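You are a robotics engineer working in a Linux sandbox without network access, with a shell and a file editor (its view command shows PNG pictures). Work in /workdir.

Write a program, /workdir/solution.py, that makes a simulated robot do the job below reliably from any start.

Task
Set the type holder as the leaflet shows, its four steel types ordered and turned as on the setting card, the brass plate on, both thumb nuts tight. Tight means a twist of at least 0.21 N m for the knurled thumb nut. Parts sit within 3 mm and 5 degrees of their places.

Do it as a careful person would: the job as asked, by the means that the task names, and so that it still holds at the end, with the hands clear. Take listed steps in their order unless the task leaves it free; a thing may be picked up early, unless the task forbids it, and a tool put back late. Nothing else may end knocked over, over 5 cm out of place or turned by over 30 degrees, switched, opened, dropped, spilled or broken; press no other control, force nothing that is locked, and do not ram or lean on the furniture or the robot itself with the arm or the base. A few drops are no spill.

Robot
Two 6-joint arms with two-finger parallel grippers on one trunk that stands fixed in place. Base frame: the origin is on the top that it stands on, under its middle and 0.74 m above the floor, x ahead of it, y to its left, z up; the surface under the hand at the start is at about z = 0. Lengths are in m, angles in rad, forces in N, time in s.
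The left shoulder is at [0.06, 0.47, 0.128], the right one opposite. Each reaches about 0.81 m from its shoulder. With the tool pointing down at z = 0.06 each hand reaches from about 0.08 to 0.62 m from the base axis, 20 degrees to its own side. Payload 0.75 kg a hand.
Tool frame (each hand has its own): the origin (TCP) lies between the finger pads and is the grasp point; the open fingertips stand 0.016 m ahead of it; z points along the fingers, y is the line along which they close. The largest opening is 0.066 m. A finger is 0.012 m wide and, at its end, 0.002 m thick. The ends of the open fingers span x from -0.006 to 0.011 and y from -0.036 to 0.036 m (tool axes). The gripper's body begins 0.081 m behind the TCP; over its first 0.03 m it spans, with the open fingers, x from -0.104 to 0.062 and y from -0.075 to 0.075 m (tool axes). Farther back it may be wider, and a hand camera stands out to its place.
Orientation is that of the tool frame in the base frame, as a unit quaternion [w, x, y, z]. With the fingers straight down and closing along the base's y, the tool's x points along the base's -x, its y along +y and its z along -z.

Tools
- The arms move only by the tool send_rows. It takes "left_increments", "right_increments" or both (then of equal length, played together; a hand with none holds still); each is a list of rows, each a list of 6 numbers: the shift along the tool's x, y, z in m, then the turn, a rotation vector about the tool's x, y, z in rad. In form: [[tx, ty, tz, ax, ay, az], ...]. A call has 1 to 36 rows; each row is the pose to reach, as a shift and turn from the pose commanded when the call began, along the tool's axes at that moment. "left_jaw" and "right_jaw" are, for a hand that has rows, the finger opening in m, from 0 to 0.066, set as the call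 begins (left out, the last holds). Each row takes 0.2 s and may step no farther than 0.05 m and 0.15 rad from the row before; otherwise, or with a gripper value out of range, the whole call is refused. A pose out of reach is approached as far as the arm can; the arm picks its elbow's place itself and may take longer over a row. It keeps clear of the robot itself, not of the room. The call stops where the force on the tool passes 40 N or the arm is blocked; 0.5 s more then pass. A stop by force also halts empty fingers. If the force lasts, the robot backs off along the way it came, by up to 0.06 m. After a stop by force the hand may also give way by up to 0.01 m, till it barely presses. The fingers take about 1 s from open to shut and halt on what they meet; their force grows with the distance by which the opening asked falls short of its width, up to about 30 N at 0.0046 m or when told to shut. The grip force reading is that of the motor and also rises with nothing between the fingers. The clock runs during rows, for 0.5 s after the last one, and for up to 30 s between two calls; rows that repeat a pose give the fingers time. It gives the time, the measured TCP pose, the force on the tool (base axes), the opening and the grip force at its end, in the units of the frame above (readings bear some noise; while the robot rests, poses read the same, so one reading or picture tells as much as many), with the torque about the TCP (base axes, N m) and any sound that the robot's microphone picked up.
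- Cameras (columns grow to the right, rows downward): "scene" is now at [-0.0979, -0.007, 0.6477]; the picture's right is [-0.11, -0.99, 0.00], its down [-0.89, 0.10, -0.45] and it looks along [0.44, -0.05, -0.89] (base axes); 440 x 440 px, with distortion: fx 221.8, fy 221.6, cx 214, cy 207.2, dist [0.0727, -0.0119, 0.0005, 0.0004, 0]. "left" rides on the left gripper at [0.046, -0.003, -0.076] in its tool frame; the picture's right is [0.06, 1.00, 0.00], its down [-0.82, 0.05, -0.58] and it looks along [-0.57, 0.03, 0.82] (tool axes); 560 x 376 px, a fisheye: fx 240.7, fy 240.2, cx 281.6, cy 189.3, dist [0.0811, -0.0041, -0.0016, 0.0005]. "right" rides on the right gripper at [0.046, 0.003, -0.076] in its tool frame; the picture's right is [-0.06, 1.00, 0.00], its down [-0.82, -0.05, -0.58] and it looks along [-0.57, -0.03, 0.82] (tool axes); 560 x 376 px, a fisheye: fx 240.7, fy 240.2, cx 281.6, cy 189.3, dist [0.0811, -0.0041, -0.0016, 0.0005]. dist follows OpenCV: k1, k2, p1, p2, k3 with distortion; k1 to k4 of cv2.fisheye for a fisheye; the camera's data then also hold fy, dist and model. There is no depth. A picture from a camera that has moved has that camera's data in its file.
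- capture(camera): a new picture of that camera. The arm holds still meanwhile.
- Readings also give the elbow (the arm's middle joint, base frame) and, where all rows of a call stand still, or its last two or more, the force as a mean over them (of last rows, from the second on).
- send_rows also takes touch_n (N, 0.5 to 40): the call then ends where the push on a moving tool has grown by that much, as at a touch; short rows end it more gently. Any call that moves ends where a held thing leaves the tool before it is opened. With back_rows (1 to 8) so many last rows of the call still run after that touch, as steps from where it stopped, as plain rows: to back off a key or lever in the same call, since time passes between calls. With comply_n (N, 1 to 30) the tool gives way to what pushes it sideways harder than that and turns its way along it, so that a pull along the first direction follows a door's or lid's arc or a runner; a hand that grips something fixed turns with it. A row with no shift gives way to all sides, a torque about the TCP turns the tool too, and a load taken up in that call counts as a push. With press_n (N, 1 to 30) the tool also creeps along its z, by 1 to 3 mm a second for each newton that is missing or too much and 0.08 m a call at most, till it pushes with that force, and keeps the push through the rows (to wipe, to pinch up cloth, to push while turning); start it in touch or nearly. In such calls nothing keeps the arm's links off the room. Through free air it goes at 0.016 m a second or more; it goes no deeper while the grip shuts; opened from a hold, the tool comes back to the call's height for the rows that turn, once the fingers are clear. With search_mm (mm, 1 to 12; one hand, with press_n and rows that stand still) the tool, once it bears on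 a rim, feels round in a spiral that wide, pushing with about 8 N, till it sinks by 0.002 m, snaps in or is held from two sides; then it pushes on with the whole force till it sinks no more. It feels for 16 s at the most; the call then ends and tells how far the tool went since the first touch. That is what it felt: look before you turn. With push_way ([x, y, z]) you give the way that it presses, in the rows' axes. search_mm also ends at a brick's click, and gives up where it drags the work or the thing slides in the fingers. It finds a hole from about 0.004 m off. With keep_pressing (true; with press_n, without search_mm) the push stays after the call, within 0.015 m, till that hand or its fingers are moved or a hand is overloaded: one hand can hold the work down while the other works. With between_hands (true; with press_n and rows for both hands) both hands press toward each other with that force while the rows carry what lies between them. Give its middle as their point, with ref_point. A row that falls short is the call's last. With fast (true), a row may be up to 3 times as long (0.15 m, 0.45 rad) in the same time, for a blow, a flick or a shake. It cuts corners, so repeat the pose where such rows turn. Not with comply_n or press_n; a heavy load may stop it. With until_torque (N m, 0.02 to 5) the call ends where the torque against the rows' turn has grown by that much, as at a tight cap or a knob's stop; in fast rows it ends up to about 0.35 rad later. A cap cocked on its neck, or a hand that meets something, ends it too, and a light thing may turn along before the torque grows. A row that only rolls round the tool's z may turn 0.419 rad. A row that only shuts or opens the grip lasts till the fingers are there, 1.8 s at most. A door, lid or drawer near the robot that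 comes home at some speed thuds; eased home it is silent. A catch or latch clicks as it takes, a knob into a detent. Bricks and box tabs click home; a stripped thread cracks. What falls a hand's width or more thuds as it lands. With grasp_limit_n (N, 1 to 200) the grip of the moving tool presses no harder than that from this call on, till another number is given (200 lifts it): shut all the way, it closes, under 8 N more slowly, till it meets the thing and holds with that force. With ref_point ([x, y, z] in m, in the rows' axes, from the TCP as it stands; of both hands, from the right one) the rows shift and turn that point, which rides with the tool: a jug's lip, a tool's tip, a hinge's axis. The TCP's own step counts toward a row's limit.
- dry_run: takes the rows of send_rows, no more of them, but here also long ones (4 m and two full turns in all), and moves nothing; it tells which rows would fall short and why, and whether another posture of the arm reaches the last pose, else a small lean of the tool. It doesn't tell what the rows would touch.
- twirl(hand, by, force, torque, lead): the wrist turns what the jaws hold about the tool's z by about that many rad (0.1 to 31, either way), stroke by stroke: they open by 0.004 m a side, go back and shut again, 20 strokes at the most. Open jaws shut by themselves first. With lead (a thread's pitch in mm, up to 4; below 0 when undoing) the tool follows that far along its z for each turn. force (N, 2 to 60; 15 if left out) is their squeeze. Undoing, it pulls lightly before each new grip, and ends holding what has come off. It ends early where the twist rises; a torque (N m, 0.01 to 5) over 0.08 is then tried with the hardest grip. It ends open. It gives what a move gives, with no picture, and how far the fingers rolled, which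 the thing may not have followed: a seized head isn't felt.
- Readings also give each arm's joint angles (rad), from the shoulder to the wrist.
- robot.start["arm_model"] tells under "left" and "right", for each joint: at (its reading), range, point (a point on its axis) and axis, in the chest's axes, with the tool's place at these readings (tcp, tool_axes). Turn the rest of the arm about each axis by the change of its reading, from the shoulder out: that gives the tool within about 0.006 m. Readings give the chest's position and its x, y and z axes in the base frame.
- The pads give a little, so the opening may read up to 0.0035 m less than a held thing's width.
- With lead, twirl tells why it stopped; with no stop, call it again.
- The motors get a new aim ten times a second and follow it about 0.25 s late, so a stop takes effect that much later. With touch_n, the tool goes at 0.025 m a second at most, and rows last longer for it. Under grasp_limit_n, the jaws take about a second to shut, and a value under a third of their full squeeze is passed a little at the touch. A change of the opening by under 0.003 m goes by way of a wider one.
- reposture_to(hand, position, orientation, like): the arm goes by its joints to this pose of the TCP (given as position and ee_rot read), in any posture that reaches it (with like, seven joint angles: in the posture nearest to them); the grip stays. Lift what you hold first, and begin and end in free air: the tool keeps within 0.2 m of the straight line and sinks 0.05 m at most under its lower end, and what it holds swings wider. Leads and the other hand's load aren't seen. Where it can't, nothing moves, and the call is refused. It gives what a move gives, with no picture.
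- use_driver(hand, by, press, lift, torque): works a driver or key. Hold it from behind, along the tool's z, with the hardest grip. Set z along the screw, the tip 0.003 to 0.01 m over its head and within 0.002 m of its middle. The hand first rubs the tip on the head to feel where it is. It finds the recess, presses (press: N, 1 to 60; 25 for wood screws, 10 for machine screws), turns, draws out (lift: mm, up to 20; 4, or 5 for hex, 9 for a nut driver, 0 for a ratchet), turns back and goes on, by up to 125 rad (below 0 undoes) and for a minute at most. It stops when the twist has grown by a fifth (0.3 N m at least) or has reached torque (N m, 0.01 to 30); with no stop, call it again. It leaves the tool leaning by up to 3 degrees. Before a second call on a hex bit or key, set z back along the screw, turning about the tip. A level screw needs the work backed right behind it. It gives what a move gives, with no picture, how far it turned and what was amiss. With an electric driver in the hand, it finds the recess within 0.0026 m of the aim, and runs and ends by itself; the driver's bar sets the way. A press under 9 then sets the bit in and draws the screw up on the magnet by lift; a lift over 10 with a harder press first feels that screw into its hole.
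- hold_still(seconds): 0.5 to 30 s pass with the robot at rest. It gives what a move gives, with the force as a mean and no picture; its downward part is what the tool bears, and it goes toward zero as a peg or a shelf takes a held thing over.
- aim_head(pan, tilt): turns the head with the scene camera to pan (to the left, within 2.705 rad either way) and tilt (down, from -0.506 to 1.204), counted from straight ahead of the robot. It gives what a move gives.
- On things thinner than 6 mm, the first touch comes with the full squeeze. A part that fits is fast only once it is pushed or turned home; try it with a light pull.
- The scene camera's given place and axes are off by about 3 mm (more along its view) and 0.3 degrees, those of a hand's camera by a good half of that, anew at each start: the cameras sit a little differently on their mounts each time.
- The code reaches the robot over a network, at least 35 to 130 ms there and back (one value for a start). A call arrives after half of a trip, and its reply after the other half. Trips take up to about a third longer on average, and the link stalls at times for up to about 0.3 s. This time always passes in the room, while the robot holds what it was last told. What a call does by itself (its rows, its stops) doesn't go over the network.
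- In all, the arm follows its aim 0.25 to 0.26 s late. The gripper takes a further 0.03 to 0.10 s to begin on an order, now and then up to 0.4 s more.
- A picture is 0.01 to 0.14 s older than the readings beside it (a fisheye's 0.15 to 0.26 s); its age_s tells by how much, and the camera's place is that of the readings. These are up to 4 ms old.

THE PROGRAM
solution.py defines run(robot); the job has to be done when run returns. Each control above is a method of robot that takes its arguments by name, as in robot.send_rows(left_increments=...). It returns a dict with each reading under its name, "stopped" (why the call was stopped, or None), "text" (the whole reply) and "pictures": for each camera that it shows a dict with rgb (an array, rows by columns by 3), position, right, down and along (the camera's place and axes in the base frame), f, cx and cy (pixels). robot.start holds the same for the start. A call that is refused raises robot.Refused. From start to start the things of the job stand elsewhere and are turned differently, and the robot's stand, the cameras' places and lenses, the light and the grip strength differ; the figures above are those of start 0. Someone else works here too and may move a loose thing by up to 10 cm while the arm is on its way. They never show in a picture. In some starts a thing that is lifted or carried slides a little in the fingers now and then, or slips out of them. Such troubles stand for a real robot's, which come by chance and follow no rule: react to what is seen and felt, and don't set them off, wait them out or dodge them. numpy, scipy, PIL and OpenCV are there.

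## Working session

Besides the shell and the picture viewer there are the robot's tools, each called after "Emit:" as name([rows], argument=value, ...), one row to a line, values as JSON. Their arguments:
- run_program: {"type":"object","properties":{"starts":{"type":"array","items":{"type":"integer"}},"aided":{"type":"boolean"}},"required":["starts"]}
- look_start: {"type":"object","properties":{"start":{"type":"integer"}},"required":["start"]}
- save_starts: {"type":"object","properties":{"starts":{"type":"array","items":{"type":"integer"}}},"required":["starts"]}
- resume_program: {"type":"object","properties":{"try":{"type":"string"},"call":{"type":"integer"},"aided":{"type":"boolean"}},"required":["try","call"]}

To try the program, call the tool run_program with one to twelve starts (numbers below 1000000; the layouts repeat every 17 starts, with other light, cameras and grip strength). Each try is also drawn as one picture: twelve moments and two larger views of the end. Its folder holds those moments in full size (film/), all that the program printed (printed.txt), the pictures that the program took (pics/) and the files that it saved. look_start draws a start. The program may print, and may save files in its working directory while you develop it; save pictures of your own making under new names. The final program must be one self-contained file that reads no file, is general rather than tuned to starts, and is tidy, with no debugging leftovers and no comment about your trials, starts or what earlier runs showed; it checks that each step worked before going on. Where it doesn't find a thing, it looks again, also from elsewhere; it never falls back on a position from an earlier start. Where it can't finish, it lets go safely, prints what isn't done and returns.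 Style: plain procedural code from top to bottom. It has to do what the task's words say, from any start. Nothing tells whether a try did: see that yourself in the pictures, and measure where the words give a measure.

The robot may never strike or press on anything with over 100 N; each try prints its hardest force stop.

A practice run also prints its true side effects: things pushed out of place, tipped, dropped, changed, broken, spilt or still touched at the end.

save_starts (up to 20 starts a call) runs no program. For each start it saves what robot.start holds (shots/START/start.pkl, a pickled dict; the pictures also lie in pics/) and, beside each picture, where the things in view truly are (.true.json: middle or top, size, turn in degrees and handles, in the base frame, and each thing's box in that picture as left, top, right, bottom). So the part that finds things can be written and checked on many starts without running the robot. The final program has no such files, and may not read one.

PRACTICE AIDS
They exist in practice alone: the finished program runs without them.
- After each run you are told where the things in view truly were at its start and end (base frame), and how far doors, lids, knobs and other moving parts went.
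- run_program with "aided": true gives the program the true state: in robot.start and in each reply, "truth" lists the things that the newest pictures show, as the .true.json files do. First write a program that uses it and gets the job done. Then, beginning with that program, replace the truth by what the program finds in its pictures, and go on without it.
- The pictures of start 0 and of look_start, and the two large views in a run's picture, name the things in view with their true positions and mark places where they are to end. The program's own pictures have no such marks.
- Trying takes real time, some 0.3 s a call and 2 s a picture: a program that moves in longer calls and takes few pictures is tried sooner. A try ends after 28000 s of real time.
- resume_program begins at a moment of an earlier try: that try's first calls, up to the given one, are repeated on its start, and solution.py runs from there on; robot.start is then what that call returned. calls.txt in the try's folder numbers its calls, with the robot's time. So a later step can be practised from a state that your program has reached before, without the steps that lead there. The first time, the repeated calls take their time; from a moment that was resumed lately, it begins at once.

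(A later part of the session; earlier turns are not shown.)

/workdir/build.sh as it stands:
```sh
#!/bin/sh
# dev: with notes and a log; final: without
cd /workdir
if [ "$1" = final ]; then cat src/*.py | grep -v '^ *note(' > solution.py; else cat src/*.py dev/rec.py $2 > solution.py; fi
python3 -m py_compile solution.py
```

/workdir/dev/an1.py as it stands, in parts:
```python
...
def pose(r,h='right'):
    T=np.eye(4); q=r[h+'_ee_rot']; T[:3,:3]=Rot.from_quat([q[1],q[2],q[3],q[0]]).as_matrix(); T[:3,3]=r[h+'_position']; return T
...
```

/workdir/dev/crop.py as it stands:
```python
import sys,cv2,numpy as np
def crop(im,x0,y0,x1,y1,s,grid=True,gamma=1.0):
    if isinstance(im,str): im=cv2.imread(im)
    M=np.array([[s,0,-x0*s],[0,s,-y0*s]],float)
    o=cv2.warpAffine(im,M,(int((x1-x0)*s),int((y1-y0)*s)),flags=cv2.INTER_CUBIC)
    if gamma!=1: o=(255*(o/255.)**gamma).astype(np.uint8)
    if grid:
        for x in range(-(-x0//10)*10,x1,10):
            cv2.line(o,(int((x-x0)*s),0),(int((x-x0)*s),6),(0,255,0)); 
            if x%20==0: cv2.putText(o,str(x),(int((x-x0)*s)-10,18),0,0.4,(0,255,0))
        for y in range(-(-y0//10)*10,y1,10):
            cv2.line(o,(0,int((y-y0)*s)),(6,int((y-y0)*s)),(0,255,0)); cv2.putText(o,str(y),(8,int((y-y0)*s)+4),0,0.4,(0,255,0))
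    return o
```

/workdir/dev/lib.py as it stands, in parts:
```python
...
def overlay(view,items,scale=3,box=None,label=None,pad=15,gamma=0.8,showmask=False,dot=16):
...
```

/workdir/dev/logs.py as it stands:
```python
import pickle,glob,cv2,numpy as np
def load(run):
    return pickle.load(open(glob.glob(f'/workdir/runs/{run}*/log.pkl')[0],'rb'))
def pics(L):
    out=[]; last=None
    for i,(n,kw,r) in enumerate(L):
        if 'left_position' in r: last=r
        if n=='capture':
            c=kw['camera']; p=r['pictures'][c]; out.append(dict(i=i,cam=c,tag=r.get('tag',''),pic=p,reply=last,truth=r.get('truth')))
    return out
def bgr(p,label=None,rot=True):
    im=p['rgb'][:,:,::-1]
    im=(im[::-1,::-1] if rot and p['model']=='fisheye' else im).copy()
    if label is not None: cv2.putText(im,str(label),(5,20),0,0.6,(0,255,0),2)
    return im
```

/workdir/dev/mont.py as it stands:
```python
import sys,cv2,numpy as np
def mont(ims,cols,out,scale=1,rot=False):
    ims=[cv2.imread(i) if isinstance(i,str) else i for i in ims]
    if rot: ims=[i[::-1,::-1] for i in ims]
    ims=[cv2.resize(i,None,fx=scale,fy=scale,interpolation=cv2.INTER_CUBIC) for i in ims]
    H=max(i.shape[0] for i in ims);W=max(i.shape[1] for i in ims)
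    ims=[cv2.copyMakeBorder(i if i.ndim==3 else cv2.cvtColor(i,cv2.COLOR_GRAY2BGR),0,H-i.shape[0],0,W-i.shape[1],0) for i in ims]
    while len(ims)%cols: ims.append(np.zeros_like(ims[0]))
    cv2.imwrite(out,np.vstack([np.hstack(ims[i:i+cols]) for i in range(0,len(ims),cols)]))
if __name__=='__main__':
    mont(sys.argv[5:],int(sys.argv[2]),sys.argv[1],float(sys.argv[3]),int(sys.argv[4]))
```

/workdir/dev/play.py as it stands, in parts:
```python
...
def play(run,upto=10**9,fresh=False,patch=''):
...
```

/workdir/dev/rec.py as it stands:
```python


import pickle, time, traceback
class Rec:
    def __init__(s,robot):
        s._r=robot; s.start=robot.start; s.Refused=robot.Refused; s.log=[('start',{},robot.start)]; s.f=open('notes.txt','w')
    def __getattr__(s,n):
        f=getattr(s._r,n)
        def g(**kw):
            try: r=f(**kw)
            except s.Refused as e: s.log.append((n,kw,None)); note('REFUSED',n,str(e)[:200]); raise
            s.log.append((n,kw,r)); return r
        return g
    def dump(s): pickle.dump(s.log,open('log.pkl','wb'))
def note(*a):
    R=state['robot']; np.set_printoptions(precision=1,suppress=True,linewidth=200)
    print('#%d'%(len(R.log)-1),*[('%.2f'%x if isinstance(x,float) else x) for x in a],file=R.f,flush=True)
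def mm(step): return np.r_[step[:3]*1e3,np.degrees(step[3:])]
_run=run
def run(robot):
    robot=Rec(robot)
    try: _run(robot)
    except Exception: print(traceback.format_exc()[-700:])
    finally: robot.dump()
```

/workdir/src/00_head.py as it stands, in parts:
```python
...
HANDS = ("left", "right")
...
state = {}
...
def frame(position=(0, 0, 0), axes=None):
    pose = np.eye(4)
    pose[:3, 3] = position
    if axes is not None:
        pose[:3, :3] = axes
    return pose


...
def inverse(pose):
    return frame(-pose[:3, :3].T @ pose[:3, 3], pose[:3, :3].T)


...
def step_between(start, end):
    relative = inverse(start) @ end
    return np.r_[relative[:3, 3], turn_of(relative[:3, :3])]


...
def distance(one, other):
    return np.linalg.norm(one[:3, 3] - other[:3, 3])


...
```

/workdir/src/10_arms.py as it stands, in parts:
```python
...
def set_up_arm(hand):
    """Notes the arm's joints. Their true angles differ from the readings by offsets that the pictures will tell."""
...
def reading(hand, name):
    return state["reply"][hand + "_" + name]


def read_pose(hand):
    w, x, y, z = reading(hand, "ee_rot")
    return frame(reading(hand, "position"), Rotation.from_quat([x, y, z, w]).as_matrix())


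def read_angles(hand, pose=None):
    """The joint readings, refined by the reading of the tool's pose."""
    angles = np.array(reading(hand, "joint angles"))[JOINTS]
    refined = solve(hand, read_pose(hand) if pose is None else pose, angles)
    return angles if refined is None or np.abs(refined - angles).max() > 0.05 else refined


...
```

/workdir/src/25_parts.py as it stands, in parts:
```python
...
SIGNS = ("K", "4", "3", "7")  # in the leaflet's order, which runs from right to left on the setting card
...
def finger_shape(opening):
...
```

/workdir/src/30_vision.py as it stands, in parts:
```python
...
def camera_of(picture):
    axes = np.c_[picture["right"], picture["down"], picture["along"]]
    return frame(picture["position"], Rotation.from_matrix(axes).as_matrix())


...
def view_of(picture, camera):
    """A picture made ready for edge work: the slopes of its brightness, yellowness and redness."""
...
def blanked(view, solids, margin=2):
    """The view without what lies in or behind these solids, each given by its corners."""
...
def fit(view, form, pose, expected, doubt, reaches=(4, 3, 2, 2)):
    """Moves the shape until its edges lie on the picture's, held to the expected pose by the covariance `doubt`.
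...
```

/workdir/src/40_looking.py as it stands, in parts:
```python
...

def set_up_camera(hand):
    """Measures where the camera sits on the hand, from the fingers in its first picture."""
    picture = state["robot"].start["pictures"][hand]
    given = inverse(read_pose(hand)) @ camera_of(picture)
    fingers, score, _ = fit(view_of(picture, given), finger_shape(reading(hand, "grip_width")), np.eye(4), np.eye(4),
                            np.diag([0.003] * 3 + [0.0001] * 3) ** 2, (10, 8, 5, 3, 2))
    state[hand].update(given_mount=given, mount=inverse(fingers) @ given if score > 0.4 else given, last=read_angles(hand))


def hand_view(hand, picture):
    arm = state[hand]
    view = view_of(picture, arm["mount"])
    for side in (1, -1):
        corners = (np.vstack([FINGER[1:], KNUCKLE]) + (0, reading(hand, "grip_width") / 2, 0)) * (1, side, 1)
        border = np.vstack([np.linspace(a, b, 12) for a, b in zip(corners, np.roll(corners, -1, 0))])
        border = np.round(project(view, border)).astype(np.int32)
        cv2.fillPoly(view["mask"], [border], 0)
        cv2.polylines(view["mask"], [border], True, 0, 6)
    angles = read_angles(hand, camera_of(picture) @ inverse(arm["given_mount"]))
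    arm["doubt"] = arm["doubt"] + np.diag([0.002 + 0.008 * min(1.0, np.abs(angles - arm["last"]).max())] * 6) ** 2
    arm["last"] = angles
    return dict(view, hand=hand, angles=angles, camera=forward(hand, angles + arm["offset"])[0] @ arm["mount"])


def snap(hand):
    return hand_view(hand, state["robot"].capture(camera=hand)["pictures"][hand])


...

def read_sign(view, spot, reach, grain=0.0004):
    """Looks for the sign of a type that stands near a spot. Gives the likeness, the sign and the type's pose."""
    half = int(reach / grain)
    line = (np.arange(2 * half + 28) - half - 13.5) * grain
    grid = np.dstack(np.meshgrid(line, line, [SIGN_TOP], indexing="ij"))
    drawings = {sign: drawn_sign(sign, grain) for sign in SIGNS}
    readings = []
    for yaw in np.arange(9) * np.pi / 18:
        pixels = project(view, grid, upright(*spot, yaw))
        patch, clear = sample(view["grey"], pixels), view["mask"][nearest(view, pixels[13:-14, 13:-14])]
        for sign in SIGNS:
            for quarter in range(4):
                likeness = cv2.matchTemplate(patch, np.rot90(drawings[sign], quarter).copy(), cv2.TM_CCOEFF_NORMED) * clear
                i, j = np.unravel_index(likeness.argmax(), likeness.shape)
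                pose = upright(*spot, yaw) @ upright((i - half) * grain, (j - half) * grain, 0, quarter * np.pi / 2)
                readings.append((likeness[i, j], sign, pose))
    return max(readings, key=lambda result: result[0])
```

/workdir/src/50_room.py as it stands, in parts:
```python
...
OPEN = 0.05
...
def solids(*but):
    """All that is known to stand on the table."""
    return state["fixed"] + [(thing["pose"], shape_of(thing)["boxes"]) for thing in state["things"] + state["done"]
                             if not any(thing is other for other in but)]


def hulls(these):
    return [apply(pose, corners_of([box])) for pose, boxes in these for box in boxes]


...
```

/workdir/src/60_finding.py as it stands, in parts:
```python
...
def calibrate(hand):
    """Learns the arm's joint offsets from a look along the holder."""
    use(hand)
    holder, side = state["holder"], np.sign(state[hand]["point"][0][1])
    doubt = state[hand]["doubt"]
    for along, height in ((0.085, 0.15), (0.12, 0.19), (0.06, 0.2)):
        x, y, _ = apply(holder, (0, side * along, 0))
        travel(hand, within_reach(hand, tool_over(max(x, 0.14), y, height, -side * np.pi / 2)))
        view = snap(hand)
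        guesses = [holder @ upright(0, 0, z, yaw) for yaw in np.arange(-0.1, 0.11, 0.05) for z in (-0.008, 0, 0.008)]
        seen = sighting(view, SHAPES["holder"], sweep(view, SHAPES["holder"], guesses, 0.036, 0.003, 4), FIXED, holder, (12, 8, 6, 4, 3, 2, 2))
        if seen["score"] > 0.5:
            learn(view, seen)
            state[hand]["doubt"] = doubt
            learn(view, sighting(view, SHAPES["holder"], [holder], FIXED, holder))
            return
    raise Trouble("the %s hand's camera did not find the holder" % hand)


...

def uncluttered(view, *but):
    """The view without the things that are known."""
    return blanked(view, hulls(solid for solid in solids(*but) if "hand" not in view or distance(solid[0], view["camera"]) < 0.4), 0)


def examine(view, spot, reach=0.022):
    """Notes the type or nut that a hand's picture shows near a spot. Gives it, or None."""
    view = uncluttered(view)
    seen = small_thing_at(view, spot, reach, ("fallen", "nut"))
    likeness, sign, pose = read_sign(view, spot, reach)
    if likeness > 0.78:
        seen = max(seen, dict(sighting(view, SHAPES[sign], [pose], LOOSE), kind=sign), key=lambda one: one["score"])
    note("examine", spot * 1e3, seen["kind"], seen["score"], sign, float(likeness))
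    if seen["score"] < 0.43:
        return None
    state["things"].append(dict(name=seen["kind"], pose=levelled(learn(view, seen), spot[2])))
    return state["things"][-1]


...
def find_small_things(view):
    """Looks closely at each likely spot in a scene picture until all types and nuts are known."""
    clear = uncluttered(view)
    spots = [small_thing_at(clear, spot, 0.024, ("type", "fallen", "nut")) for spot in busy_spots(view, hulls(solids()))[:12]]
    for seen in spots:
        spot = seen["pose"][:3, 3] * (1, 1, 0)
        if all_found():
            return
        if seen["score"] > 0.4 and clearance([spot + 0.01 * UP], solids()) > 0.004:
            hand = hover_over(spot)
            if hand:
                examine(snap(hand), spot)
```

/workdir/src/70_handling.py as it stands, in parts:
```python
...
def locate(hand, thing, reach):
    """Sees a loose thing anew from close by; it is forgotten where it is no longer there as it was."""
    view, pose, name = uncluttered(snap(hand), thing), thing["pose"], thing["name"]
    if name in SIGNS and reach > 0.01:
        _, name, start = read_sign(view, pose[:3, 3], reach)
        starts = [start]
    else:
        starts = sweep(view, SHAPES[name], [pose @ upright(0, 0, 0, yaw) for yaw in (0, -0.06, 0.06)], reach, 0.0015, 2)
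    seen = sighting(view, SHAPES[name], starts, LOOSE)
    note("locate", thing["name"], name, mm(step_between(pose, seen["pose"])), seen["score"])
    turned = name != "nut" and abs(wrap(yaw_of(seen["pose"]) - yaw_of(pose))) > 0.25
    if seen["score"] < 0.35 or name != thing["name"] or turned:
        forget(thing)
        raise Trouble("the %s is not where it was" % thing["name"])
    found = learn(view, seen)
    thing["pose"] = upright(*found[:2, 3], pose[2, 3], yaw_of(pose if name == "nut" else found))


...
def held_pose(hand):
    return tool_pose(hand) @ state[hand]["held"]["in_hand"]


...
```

```bash
cd /workdir && tail -n +7 runs/010_start2/notes.txt | cut -c1-260; echo; tail -n +7 runs/010_start3/notes.txt | cut -c1-260
```

```text
#41 take K left direct 0.29 lean 0.00 [156.7  90.6   0. ] [249.3  79.9  24. ]
#47 locate K K [ 0.7 -1.3 -0.4 -0.4  0.  -0.5] 0.74
#51 locate K K [ 0.  -0.5  0.2 -0.1  0.   0.4] 0.70
#52 shut K left [-0.2 -0.3 -0.2  0.3 -0.3  0.2] 17.10 33.00
#54 in hand [-0.  -0.2  0.8 -0.3 -0.1 -0. ] 0.69 width 17.10
#59 in hand [ 0.  -0.3 -0.  -0.4 -0.1  0. ] 0.62 width 17.10
#59 holder [-1.7  4.3 -0.3  0.4  0.2 -0.1] 0.62
#63 in hand [-0.   0.1 -0.3  0.7 -0.   0. ] 0.65 width 17.10
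#63 holder [ 0.2  0.  -0.  -0.   0.   0. ] 0.57
#63 off [-1.7  1.4 21.   1.2  0.4 -0.3]
#66 settled [-0.5 -0.1 18.3 -0.   0.2 -0. ]
#67 press 6 {'search_mm': 4} None ['the left tool went since the first touch: [0.0002, 0.0001, -0.0001]'] [-2.5, -5.0, 8.3]
#67 after [ 1.  -2.2  0.3 -1.6  0.4 -1.9]
#69 in hand [ 0.2  1.   1.   0.2 -0.2  0. ] 0.38 width 17.10
#69 holder [ 0.  -0.1 -0.3 -0.   0.   0. ] 0.56
#69 seen after [ 1.2 -1.2  1.4 -1.4  0.2 -1.9]
#72 take 4 left direct 0.50 lean 0.00 [349.4 159.6   0. ] [249.3 105.9  24. ]
#77 locate 4 4 [-0.6  1.1  0.6 -0.   0.1 -1.4] 0.78
#81 locate 4 4 [ 0.1 -0.   0.4 -0.   0.1  0.4] 0.77
#82 shut 4 left [ 0.1 -0.9  0.2  0.1  0.2  1.1] 16.90 33.00
#84 in hand [-0.   0.2  0.8 -0.  -0.1  0. ] 0.69 width 16.90
#89 in hand [-0.  -0.6 -1.5  0.1 -0.1 -0. ] 0.63 width 16.90
#89 holder [ 0.6 -0.8 -0.9 -0.1 -0.   0.1] 0.62
#92 in hand [-0.1 -0.1 -1.   0.9 -0.1 -0. ] 0.55 width 16.90
#92 holder [-0.3 -0.3  0.2 -0.2  0.  -0. ] 0.60
#92 off [ 0.   0.8 21.4  1.2 -0.2  0.1]
#95 settled [-0.7 -0.9 20.4 -0.2  0.  -0. ]
#96 press 6 {'search_mm': 4} stopped in row 3 (left hand): it sank and bears again, or is held from two sides; the commanded pose is now the measured one ['the left tool went since the first touch: [-0.0016, 0.0044, -0.0155]'] [-0.3, 1.0, 1.5]
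#96 after [ 0.8 -2.4 -0.8 -1.5 -0.6 -0.2]
#98 in hand [ 0.1  1.5 -0.6  3.6 -0.1  0. ] 0.40 width 16.90
#98 holder [ 0.1 -0.5 -0.1 -0.1  0.  -0. ] 0.58
#98 seen after [ 0.8 -0.4 -1.5  2.2 -0.7 -0.1]
#101 take 3 left direct 0.49 lean 0.00 [ 85.  221.8   0. ] [249.3 131.9  24. ]
#106 locate 3 3 [-2.5 -1.4  1.1  0.   0.3 -0.7] 0.62
#110 locate 3 3 [-0.1  5.7  0.   0.   0.   0. ] 0.00

#41 take K left direct 0.37 lean 0.00 [340.7 421.6   0. ] [199.1  30.1  24. ]
#47 locate K K [ 3.   2.   1.1  0.3 -0.5 -2.7] 0.77
#51 locate K K [ 0.6  0.3  0.3  0.1 -0.1 -1.1] 0.72
#52 shut K left [ 0.2  0.5  1.  -0.2 -0.2 -1.4] 17.40 29.80
#54 in hand [-0.4  0.1  2.2  0.2 -0.6 -0. ] 0.69 width 17.40
#59 in hand [-0.4 -0.   0.2  0.1  0.5 -0. ] 0.65 width 17.40
#59 holder [ 0.4  1.2  1.5 -0.2  0.7 -0. ] 0.76
#63 in hand [-0.1 -0.1  0.7 -0.  -1.  -0. ] 0.65 width 17.40
#63 holder [-0.4 -0.   1.5 -0.2  0.1 -0.2] 0.71
#63 off [-0.1  0.1 22.9  0.1 -1.   0.2]
#66 settled [ 0.1  0.6 17.8  0.3  0.1  0. ]
#67 press 6 {'search_mm': 4} stopped in row 3 (left hand): it sank and bears again, or is held from two sides; the commanded pose is now the measured one ['the left tool went since the first touch: [-0.0021, 0.0039, -0.0095]'] [1.7, -1.8, 2.7]
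#67 after [-0.6 -0.6  8.  -2.1 -0.5 -0.2]
#69 in hand [ 1.3  0.1  0.2  0.1 -2.3 -0.1] 0.65 width 17.40
#69 holder [-0.2 -0.4  0.  -0.   0.  -0.1] 0.69
#69 seen after [ 1.  -0.3  8.2 -2.  -2.9 -0.1]
#74 in hand [-1.3 -0.1 -0.2 -0.1  1.9  0. ] 0.68 width 17.40
#74 holder [-0.   0.4  0.1  0.   0.1  0.1] 0.68
#74 off [-1.1 -0.3 22.9  0.   2.2  0.2]
#77 settled [-1.   1.4 17.3  0.2  0.5  0.4]
#78 press 6 {'search_mm': 4} stopped in row 3 (left hand): it sank and bears again, or is held from two sides; the commanded pose is now the measured one ['the left tool went since the first touch: [-0.0003, 0.0004, -0.0079]'] [-0.4, -2.4, 2.4]
#78 after [-0.2 -0.4  7.8 -0.8  0.1  0.3]
#80 in hand [ 1.1 -0.   0.4 -0.1 -1.8  0. ] 0.63 width 17.40
#80 holder [-0.2 -0.1  0.1 -0.   0.1 -0. ] 0.67
#80 seen after [ 1.1 -0.3  8.  -0.9 -1.7  0.4]
#85 in hand [-1.1  0.  -0.3  0.   1.7  0. ] 0.72 width 17.40
#85 holder [ 0.   0.  -0.3  0.   0.   0. ] 0.68
#85 off [-1.4  0.4 23.4 -0.   1.5 -0. ]
#86 settled [ 0.7 -0.1 18.9  0.3 -0.2 -0. ]
#87 press 6 {'search_mm': 4} None ['the left tool went since the first touch: [0.0002, -0.0008, 0.0001]'] [-8.4, 12.2, 9.9]
#87 after [-0.3 -0.3  8.1  1.   0.5 -0.8]
#89 in hand [ 0.9  0.1  0.4 -0.  -1.5 -0. ] 0.62 width 17.30
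#89 holder [ 0.3 -0.2 -0.1 -0.   0.  -0. ] 0.67
#89 seen after [ 0.4 -0.   8.5  1.  -1.  -0.8]
#94 in hand [-1.  -0.  -1.   0.1  2.9 -0. ] 0.65 width 17.40
#94 holder [ 0.1  0.2  0.2  0.  -0.   0.1] 0.71
#94 off [ 7.5  2.2 21.2  0.3  2.2  0.6]
#97 settled [ 0.5 -0.3 19.5 -0.4 -0.  -0.3]
#98 press 6 {'search_mm': 4} None ['the left tool went since the first touch: [-0.0009, 0.0005, 0.0001]'] [0.9, 3.3, 6.4]
#98 after [-0.6 -0.1  7.1 -1.3 -0.8 -0.3]
#100 in hand [ 1.1  0.   0.7  0.  -2.8 -0. ] 0.57 width 17.30
#100 holder [-0.1 -0.3  0.2 -0.   0.  -0.1] 0.68
#100 seen after [ 0.7  0.1  7.6 -1.2 -3.6 -0.2]
```

```bash
cd /workdir && cat > v/a.py <<'EOF'
exec(open('/workdir/dev/play.py').read())
play('010_start3')
ims=[]
for i in (51,63,69):
    ss=[s for s in S if s['i']==i]
    best=[max([s for s in ss if s['name']==n],key=lambda s:s['score']) for n in dict.fromkeys(s['name'] for s in ss)]
    for s in best: ims.append(overlay(s['view'],[(s['form'],s['pose'])],2.2,(130,40,430,300),'%d %s %.2f'%(i,s['name'],s['score'])))
mont(ims[1:],2,'v/a.png')
EOF
python3 v/a.py
```

```text
Traceback (most recent call last):
  File "solution", line 1322, in run
  File "solution", line 1300, in run
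  File "solution", line 1285, in job
  File "solution", line 1234, in set_type
  File "solution", line 1224, in fit_in
Trouble: the K does not go in
```

View /workdir/v/a.png

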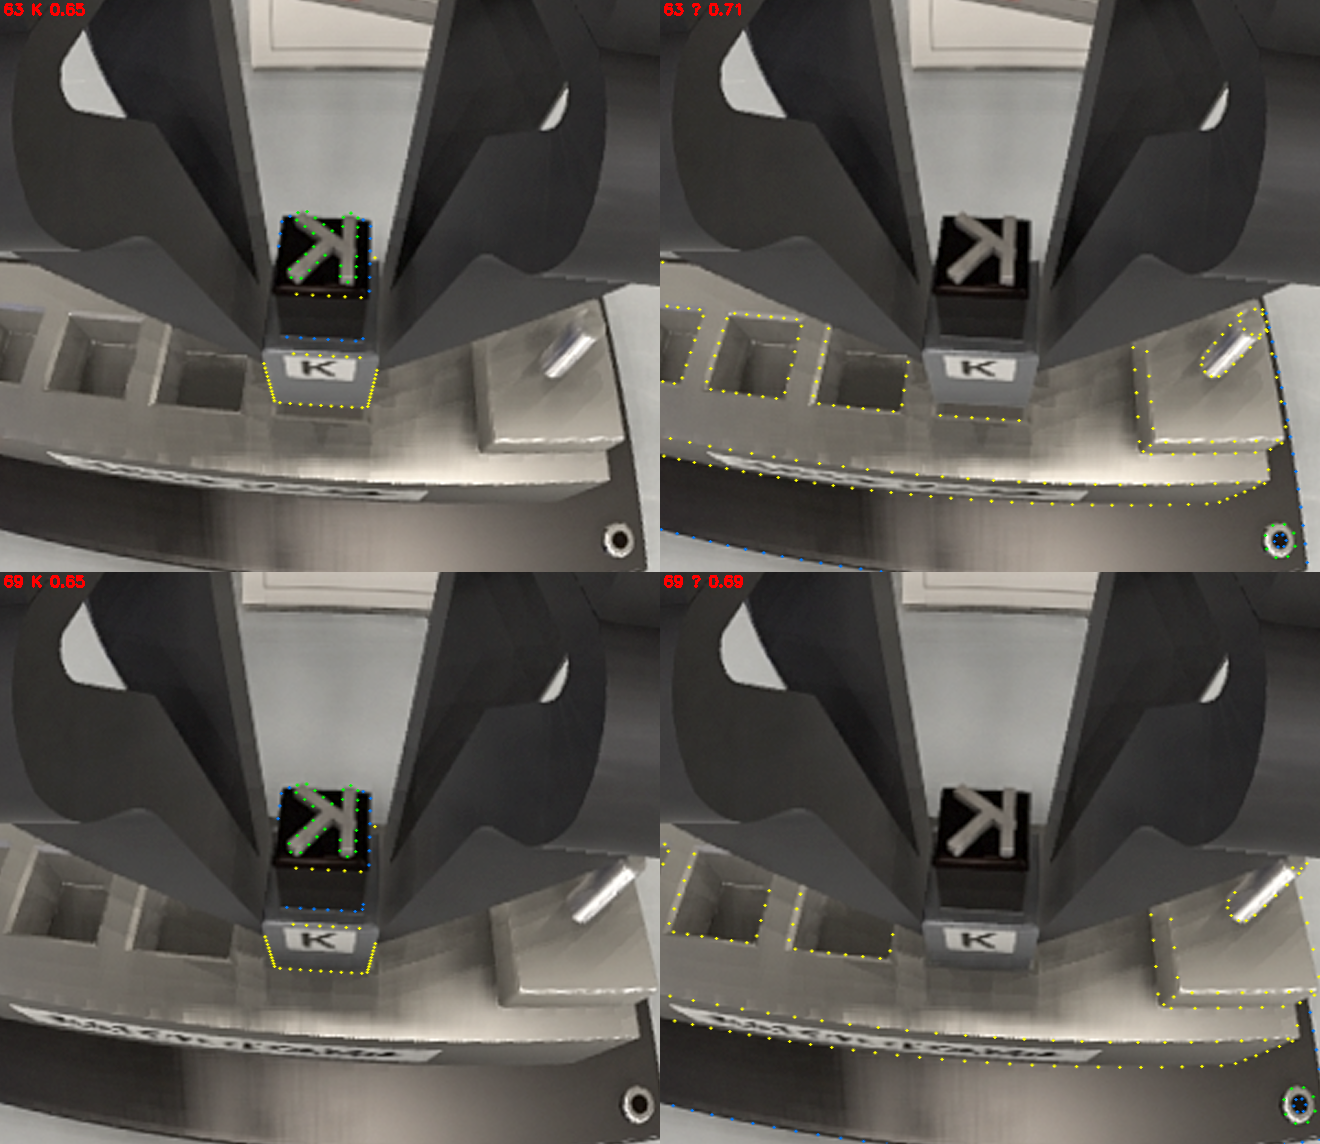

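```bash
cd /workdir && cat > v/a.py <<'EOF'
exec(open('/workdir/dev/play.py').read())
play('010_start3')
for i in (52,53,62,66,67,68,97,98,99,101): print(i,L[i][0],L[i][2]['left_position'],L[i][2]['left_wrist_force'])
print(state['left']['offset'], held_pose('left')[:3,3], state['left']['held']['in_hand'][:3,3])
print(np.degrees(step_between(state['left']['given_mount'],state['left']['mount'])[3:]),step_between(state['left']['given_mount'],state['left']['mount'])[:3])
ims=[]
for i in (63,69):
    ss=[s for s in S if s['i']==i and s['name']=='?']
    s=max(ss,key=lambda s:s['score']); ims.append(overlay(s['view'],[(s['form'],s['pose'])],2.2,(0,0,560,260),'%d %s %.2f'%(i,s['name'],s['score']),showmask=True,dot=24))
mont(ims,1,'v/a.png')
EOF
python3 v/a.py 2>&1 | tail -13
```

```text
52 send_rows [0.3409, 0.4208, 0.0261] [-1.2, -0.3, 2.1]
53 send_rows [0.3425, 0.4211, 0.0701] [-0.5, -1.2, -3.6]
62 send_rows [0.2048, 0.0329, 0.0714] [-1.9, 4.7, -0.2]
66 send_rows [0.2056, 0.0334, 0.0663] [0.8, -1.3, -3.3]
67 send_rows [0.2045, 0.0335, 0.0565] [1.7, -1.8, 2.7]
68 send_rows [0.2045, 0.0333, 0.0565] [1.5, -3.1, 3.0]
97 send_rows [0.2055, 0.0326, 0.0687] [-0.3, -1.5, 1.5]
98 send_rows [0.204, 0.0334, 0.0564] [0.9, 3.3, 6.4]
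99 send_rows [0.204, 0.0334, 0.0563] [1.2, 3.3, 6.8]
101 send_rows [0.2044, 0.0331, 0.0634] [3.1, -1.6, -6.9]
[ 0. -0. -0.  0. -0. -0.] [0.2 0.  0. ] [0. 0. 0.]
[-0.  0.  0.] [ 0. -0.  0.]
```

View /workdir/v/a.png

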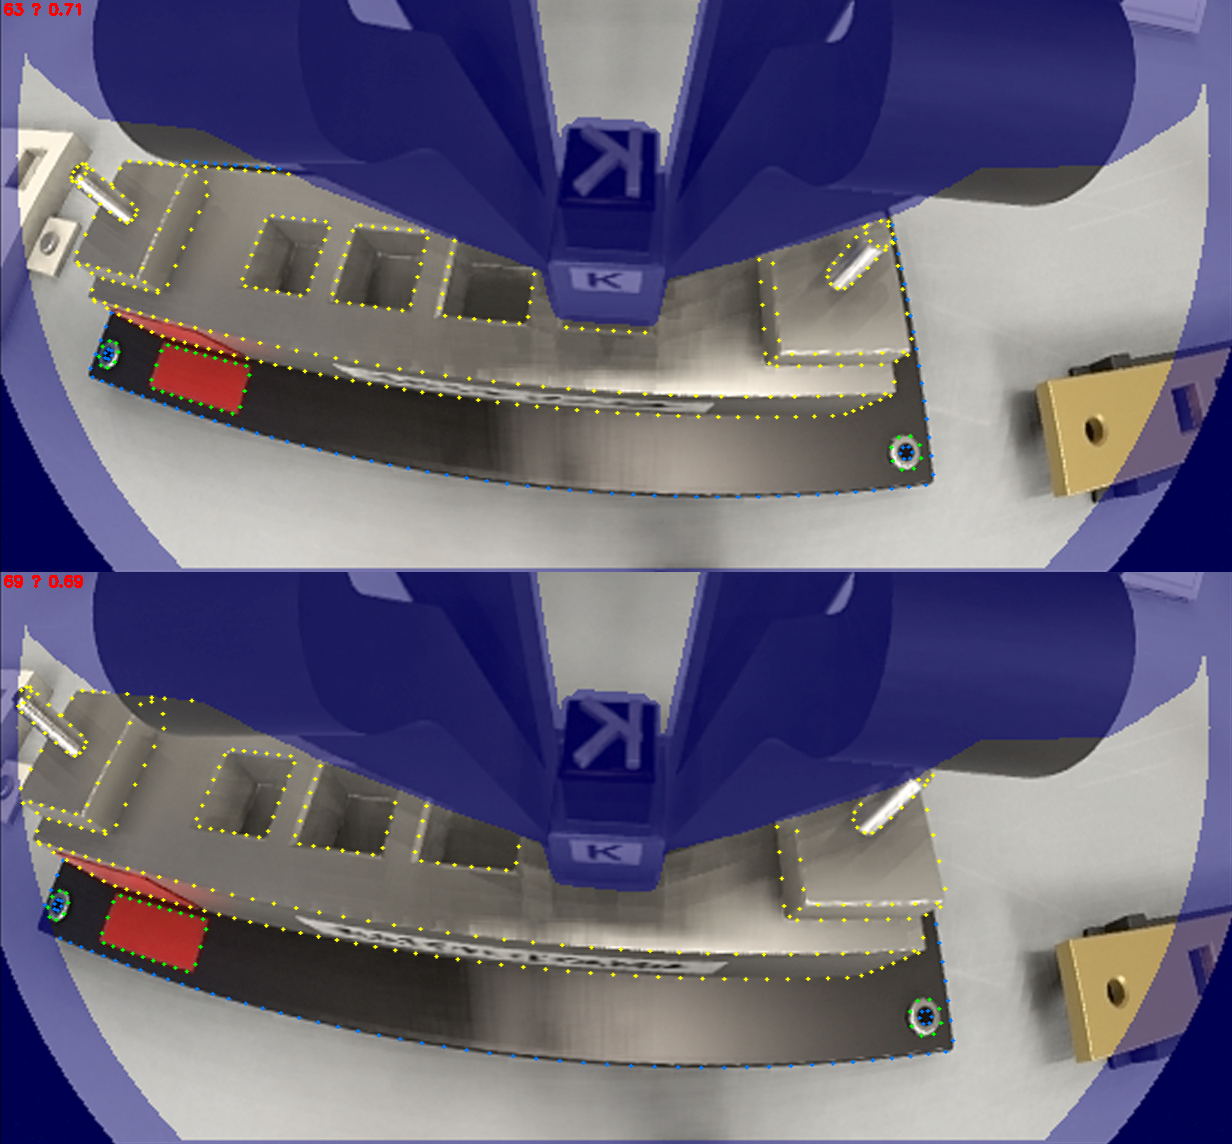

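```bash
cd /workdir && ls runs/010_start3/film; python3 -c "
import cv2
im=cv2.imread('runs/010_start3/film.png'); print(im.shape)
cv2.imwrite('v/a.png',im[-560:])"
```

```text
00_0s.png
01_6s.png
02_21s.png
03_37s.png
04_48s.png
05_62s.png
06_79s.png
07_91s.png
08_109s.png
09_123s.png
10_150s.png
11_173s.png
(1000, 1280, 3)
```

View /workdir/v/a.png

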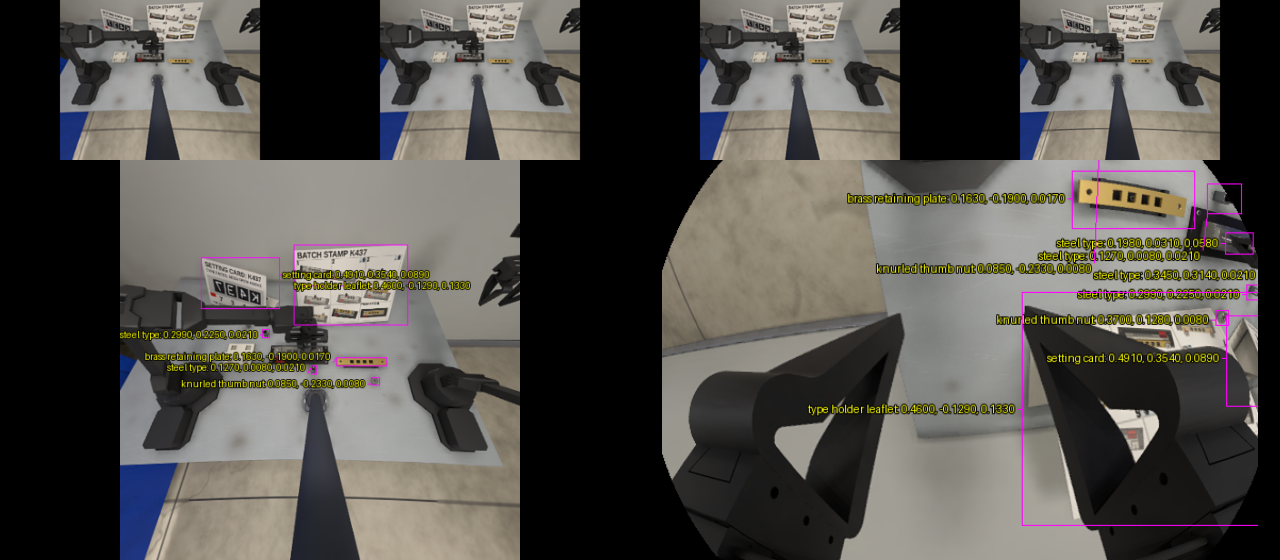

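```bash
cd /workdir && cat > solution.py <<'EOF'
import numpy as np
def run(robot):
    def show(r,t): print(t,r['left_position'],r['left_wrist_force'],r['left_grip_width'],r['stopped'])
    def truth():
        r=robot.capture(camera='left'); print([(t['name'],t['centre'],t.get('yaw')) for t in r['truth'] if 'steel' in t['name'] and t['centre'][2]>.03])
    z=[[0]*6]
    show(robot.start,'start'); truth()
    show(robot.send_rows(left_increments=z*5,press_n=12),'press12'); truth()
    show(robot.send_rows(left_increments=z*3,left_jaw=.024),'open'); truth()
    show(robot.send_rows(left_increments=z*8,press_n=5),'press5'); truth()
EOF
```

```text
(no output)
```

Emit:
resume_program(try="010_start3", call=68, aided=true)

```text
start 3: the program ran to its end; ended at 106 s after 7 calls; force stops 0; side effects: none; picture: runs/011_start3/film.png
truly, at the start (base frame, m): steel type middle [0.339, 0.423, 0.021], turned -147.0 degrees; steel type middle [0.127, 0.008, 0.021], turned -97.0 degrees; steel type middle [0.345, 0.314, 0.021], turned 132.0 degrees; steel type middle [0.299, 0.225, 0.021], turned -5.0 degrees; brass retaining plate middle [0.163, -0.19, 0.017], turned -90.0 degrees; knurled thumb nut middle [0.37, 0.128, 0.008], turned -130.0 degrees; knurled thumb nut middle [0.085, -0.233, 0.008], turned 109.0 degrees; setting card middle [0.491, 0.354, 0.089], turned -109.0 degrees; type holder leaflet middle [0.46, -0.129, 0.133], turned -86.0 degrees
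truly, at the end (base frame, m): steel type middle [0.198, 0.031, 0.045], turned -91.0 degrees; steel type middle [0.127, 0.008, 0.021], turned -97.0 degrees; steel type middle [0.345, 0.314, 0.021], turned 132.0 degrees; steel type middle [0.299, 0.225, 0.021], turned -5.0 degrees; brass retaining plate middle [0.163, -0.19, 0.017], turned -90.0 degrees; knurled thumb nut middle [0.37, 0.128, 0.008], turned -130.0 degrees; knurled thumb nut middle [0.085, -0.233, 0.008], turned 109.0 degrees; type holder leaflet middle [0.46, -0.129, 0.133], turned -86.0 degrees; setting card middle [0.491, 0.354, 0.089], turned -109.0 degrees
start [0.2058, 0.0331, 0.0565] [-0.2, -2.2, 1.9] 0.0172 None
[('steel type', [0.198, 0.031, 0.051], -90.0)]
press12 [0.2057, 0.0332, 0.0566] [-0.9, 3.5, 12.9] 0.0172 None
[('steel type', [0.198, 0.031, 0.051], -90.0)]
open [0.2058, 0.0307, 0.057] [-1.4, 3.0, 8.9] 0.0244 None
[('steel type', [0.198, 0.031, 0.045], -91.0)]
press5 [0.2058, 0.0308, 0.057] [-1.4, 4.1, 6.4] 0.0242 None
[('steel type', [0.198, 0.031, 0.045], -91.0)]
```

```bash
cd /workdir && ./build.sh dev; cat > v/a.py <<'EOF'
exec(open('/workdir/dev/lib.py').read())
ims=[]
for run in ('010_start3','010_start2'):
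  L=load(run); state.update(robot=type('o',(),dict(start=L[0][2])),reply=L[0][2]); h='left'
  set_up_arm(h); set_up_camera(h); a=state[h]
  print(run,'given',a['given_mount'][:3,3],'mount',a['mount'][:3,3])
  items=[(L[0][2]['pictures'][h],L[0][2],0)]+[(p['pic'],p['reply'],p['i']) for p in pics(L) if p['cam']==h][1::2][:7]
  for pic,rep,i in items:
    v=view_of(pic,a['given_mount']); w=rep['left_grip_width']
    f,sc,fm=fit(v,finger_shape(w),np.eye(4),np.eye(4),np.diag([0.003]*3+[0.0001]*3)**2,(10,8,5,3,2))
    print(i,w,f[:3,3]*1e3,round(sc,2))
    if i in (0,47) or w<.02 and len(ims)%3==2: ims.append(overlay(v,[(finger_shape(w),f)],2,(130,80,430,250),i))
mont(ims,2,'v/a.png')
EOF
python3 v/a.py
```

```text
010_start3 given [ 0.047  -0.0032 -0.075 ] mount [ 0.0444 -0.0029 -0.0703]
0 0.0657 [ 2.5914 -0.3617 -4.6802] 0.56
19 0.0498 [ 3.2149 -0.3539 -0.977 ] 0.89
27 0.0498 [ 3.2025 -0.3664 -0.8961] 0.97
35 0.0498 [ 3.1874 -0.367  -0.8526] 0.94
51 0.0319 [ 3.0289 -0.3656 -0.297 ] 0.88
59 0.0174 [ 2.4102 -0.3789 -4.7982] 0.54
69 0.0174 [ 2.418  -0.3843 -4.8827] 0.49
80 0.0174 [ 2.3946 -0.377  -4.4582] 0.47
010_start2 given [ 0.0466 -0.0019 -0.0753] mount [ 0.0475 -0.0025 -0.0749]
0 0.066 [-0.8172  0.6181 -0.3425] 0.86
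19 0.0503 [-1.0837  0.6432  0.4488] 0.9
27 0.0503 [-1.0953  0.6244  0.3687] 0.86
47 0.032 [-0.9325  0.6081  0.1957] 0.77
54 0.0171 [-0.885   0.6292  0.1568] 0.64
63 0.0171 [-1.0072  0.6514  0.5582] 0.72
72 0.0301 [-0.8569  0.6341  0.0145] 0.82
81 0.032 [-0.7535  0.6042 -0.2792] 0.8
```

View /workdir/v/a.png

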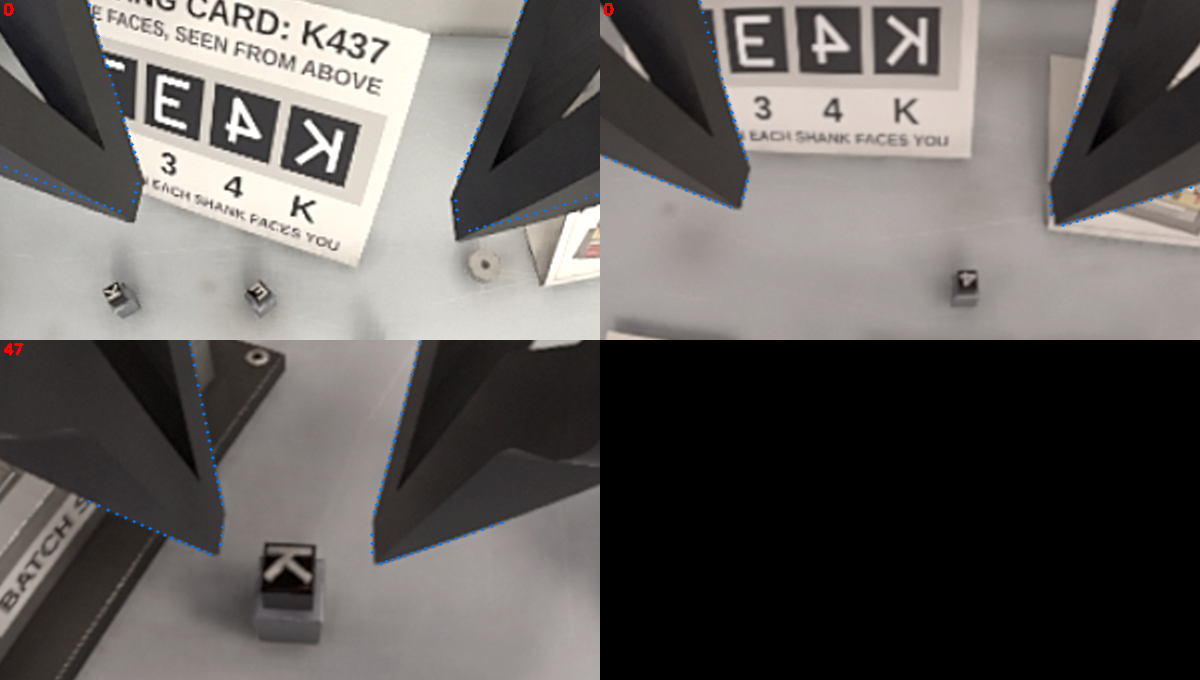

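```bash
cd /workdir && python3 - <<'EOF'
s=open('src/40_looking.py').read()
a=s.index('def set_up_camera'); b=s.index('def hand_view')
s=s[:a]+'''def set_up_camera(hand):
    picture = state["robot"].start["pictures"][hand]
    given = inverse(read_pose(hand)) @ camera_of(picture)
    state[hand].update(given_mount=given, mount=given, mount_score=0.6, last=read_angles(hand))
    measure_mount(hand, picture)


def measure_mount(hand, picture):
    """Measures where the camera sits on the hand from the fingers in its picture, where they show better than before."""
    arm = state[hand]
    view, form = view_of(picture, arm["given_mount"]), finger_shape(reading(hand, "grip_width"))
    starts = [frame((x, y, z)) for x in (-0.003, 0, 0.003) for y in (-0.0015, 0.0015) for z in (-0.003, 0, 0.003)]
    fits = [fit(view, form, start, np.eye(4), np.diag([0.003] * 3 + [0.0001] * 3) ** 2, (6, 4, 3, 2)) for start in starts]
    fingers, score, _ = max(fits, key=lambda result: result[1])
    note("mount", hand, fingers[:3, 3] * 1e3, score)
    if score > arm["mount_score"]:
        arm.update(mount=inverse(fingers) @ arm["given_mount"], mount_score=score)


'''+s[b:]
s=s.replace('''def read_sign(view, spot, reach, grain=0.0004):''','''def read_sign(view, spot, reach, signs=SIGNS, grain=0.0004):''').replace("for sign in SIGNS}\n    readings","for sign in signs}\n    readings").replace("        for sign in SIGNS:\n            for quarter","        for sign in signs:\n            for quarter")
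open('src/40_looking.py','w').write(s)
s=open('src/60_finding.py').read()
a=s.index('def uncluttered'); b=s.index('def examine')
s=s[:a]+s[b:]
s=s.replace("    view = uncluttered(view)\n","    view = blanked(view, hulls(solid for solid in solids() if solid[1][0][5] < 0.035 and distance(solid[0], frame(spot)) < 0.2), 0)\n")
s=s.replace("clear = uncluttered(view)","clear = blanked(view, hulls(solids()), 0)")
s=s.replace('''        view = snap(hand)
        guesses''','''        picture = state["robot"].capture(camera=hand)["pictures"][hand]
        measure_mount(hand, picture)
        view = hand_view(hand, picture)
        guesses''')
s=s.replace('''-side * np.pi / 2)))
''','''-side * np.pi / 2)), jaw=OPEN)
''')
open('src/60_finding.py','w').write(s)
s=open('src/70_handling.py').read()
s=s.replace('''uncluttered(snap(hand), thing), thing["pose"], thing["name"]
    if name in SIGNS and reach > 0.01:
        _, name, start = read_sign(view, pose[:3, 3], reach)
        starts = [start]''','''snap(hand), thing["pose"], thing["name"]
    if name in SIGNS and reach > 0.01:
        starts = [read_sign(view, pose[:3, 3], reach, [name])[2]]''').replace(''' or name != thing["name"] or turned''',' or turned').replace('note("locate", thing["name"], name,','note("locate", name,').replace('''was" % thing["name"])''','''was" % name)''')
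open('src/70_handling.py','w').write(s)
EOF
cat >> dev/lib.py <<'EOF'
if 'note' not in globals():
    note=lambda *a:print(*a) if os.environ.get('NOTE') else 0
    def mm(step): return np.r_[step[:3]*1e3,np.degrees(step[3:])]
EOF
cat > v/a.py <<'EOF'
exec(open('/workdir/dev/lib.py').read())
import pickle
out=[]
def note(*a): out.append('%s %.2f'%(a[2].round(1),a[3]))
for s in list(range(17)):
  st=pickle.load(open(f'shots/{s}/start.pkl','rb')); state.update(robot=type('o',(),dict(start=st)),reply=st); out=[]
  for h in HANDS: set_up_arm(h); set_up_camera(h)
  print(s,out)
for run in sorted(os.listdir('runs')):
  if run[:3] not in ('007',): continue
  L=load(run); state.update(robot=type('o',(),dict(start=L[0][2])),reply=L[0][2]); 
  for h in HANDS:
    out=[]; state['reply']=L[0][2]; set_up_arm(h); set_up_camera(h)
    for p in [p for p in pics(L) if p['cam']==h][:2]: state['reply']=p['reply']; measure_mount(h,p['pic'])
    print(run,h,out)
EOF
python3 v/a.py
```

```text
0 ['[ 0.5 -0.9 -0. ] 0.88', '[ 2.6  0.5 -2.4] 0.95']
1 ['[-0.4  1.1  2.7] 0.93', '[-1.8 -3.2  1.7] 0.95']
2 ['[-0.8  0.6 -0.3] 0.86', '[ 0.7  2.3 -0.9] 0.93']
3 ['[ 3.3 -0.3 -1.1] 0.90', '[-0.9 -0.1  2.3] 0.88']
4 ['[ 0.5 -0.8  1.5] 0.95', '[ 1.9 -0.1  0.2] 0.83']
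5 ['[-1.2 -0.4 -1.4] 0.91', '[-3.   0.5  2.8] 0.93']
6 ['[1.4 0.5 0.4] 0.96', '[ 1.7  2.  -0.7] 0.92']
7 ['[0.7 1.6 0.9] 0.89', '[2.1 0.8 0.7] 0.94']
8 ['[ 1.4  2.3 -0.4] 0.90', '[ 0.4 -0.2 -0.3] 0.93']
9 ['[-0.3 -1.1  0.5] 0.87', '[ 0.6  2.6 -1.5] 0.86']
10 ['[ 0.8 -0.5  0.4] 0.95', '[-0.6 -2.3 -0. ] 0.92']
11 ['[ 0.3 -2.1 -0.3] 0.82', '[ 0.3  0.3 -0.8] 0.92']
12 ['[ 0.5 -0.6  1.7] 0.89', '[ 1.8 -0.6  2.2] 0.98']
13 ['[-0.7 -1.3 -0.4] 0.91', '[ 0.1 -1.8 -2.3] 0.94']
14 ['[-0.5 -1.5 -0.7] 0.90', '[ 1.1  2.1 -1.4] 0.97']
15 ['[ 0.9  0.6 -0.3] 0.93', '[-1.7 -4.   2.4] 0.96']
16 ['[-1.4  0.4  0.5] 0.89', '[-0.7 -2.7  0.9] 0.89']
007_start17 left ['[-1.5 -0.7  1.1] 0.91', '[-1.6 -0.7  1. ] 0.96', '[-1.6 -0.7  1. ] 0.93']
007_start17 right ['[-1.8 -1.6  1.6] 0.93', '[-1.9 -1.6  1.7] 0.96', '[-1.8 -1.6  1.7] 0.95']
007_start18 left ['[0.4 2.  0.3] 0.95', '[0.4 2.  0.2] 0.96', '[0.4 2.  0.3] 0.92']
007_start18 right ['[-0.5 -0.7 -2.1] 0.97', '[-0.5 -0.7 -2.2] 0.97', '[-0.5 -0.7 -2.1] 0.95']
007_start19 left ['[-0.7  0.6  1.6] 0.91', '[-0.7  0.6  1.6] 0.97', '[-0.7  0.6  1.6] 0.93']
007_start19 right ['[ 2.3  0.3 -3.3] 0.88', '[ 2.2  0.3 -3.3] 0.91', '[ 2.3  0.3 -3.3] 0.92']
007_start20 left ['[-0.7  1.7  1.4] 0.86', '[-0.7  1.7  1.5] 0.93', '[-0.7  1.6  1.5] 0.88']
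007_start20 right ['[ 1.4 -0.5 -2.4] 0.94', '[ 1.3 -0.5 -2.3] 0.94', '[ 1.4 -0.5 -2.3] 0.90']
007_start21 left ['[-1.6 -2.2  2.1] 0.94', '[-1.6 -2.2  2.1] 0.96', '[-1.6 -2.2  2.1] 0.93']
007_start21 right ['[-0.3  0.3  1. ] 0.86', '[-0.3  0.4  1.1] 0.87', '[-0.3  0.4  1.2] 0.84']
007_start22 left ['[-0.9  0.2 -1.2] 0.96', '[-0.9  0.2 -1.2] 0.95', '[-0.9  0.2 -1.3] 0.84']
007_start22 right ['[-0.4 -1.6 -1. ] 0.83', '[-0.4 -1.6 -1. ] 0.73', '[-0.3 -1.6 -0.7] 0.73']
007_start23 left ['[ 0.8  0.9 -2.1] 0.97', '[ 0.7  0.9 -2.2] 0.97', '[ 0.8  0.9 -2.2] 0.92']
007_start23 right ['[ 3.   1.9 -2.2] 0.92', '[ 3.   2.  -2.3] 0.97', '[ 3.   2.  -2.3] 0.93']
007_start24 left ['[ 0.1 -0.  -0.2] 0.95', '[ 0.1 -0.  -0.2] 0.95', '[ 0.1 -0.  -0.3] 0.92']
007_start24 right ['[-3.2  0.7  3.7] 0.95', '[-3.2  0.7  3.7] 0.96', '[-3.1  0.7  3.7] 0.85']
007_start25 left ['[ 0.7 -0.4  2.5] 0.88', '[ 0.6 -0.4  2.6] 0.92', '[ 0.7 -0.4  2.5] 0.81']
007_start25 right ['[ 0.6  1.4 -1.3] 0.97', '[ 0.6  1.4 -1.4] 0.87', '[ 0.6  1.4 -1.3] 0.85']
```

```bash
cd /workdir && ./build.sh dev
```

```text
(no output)
```

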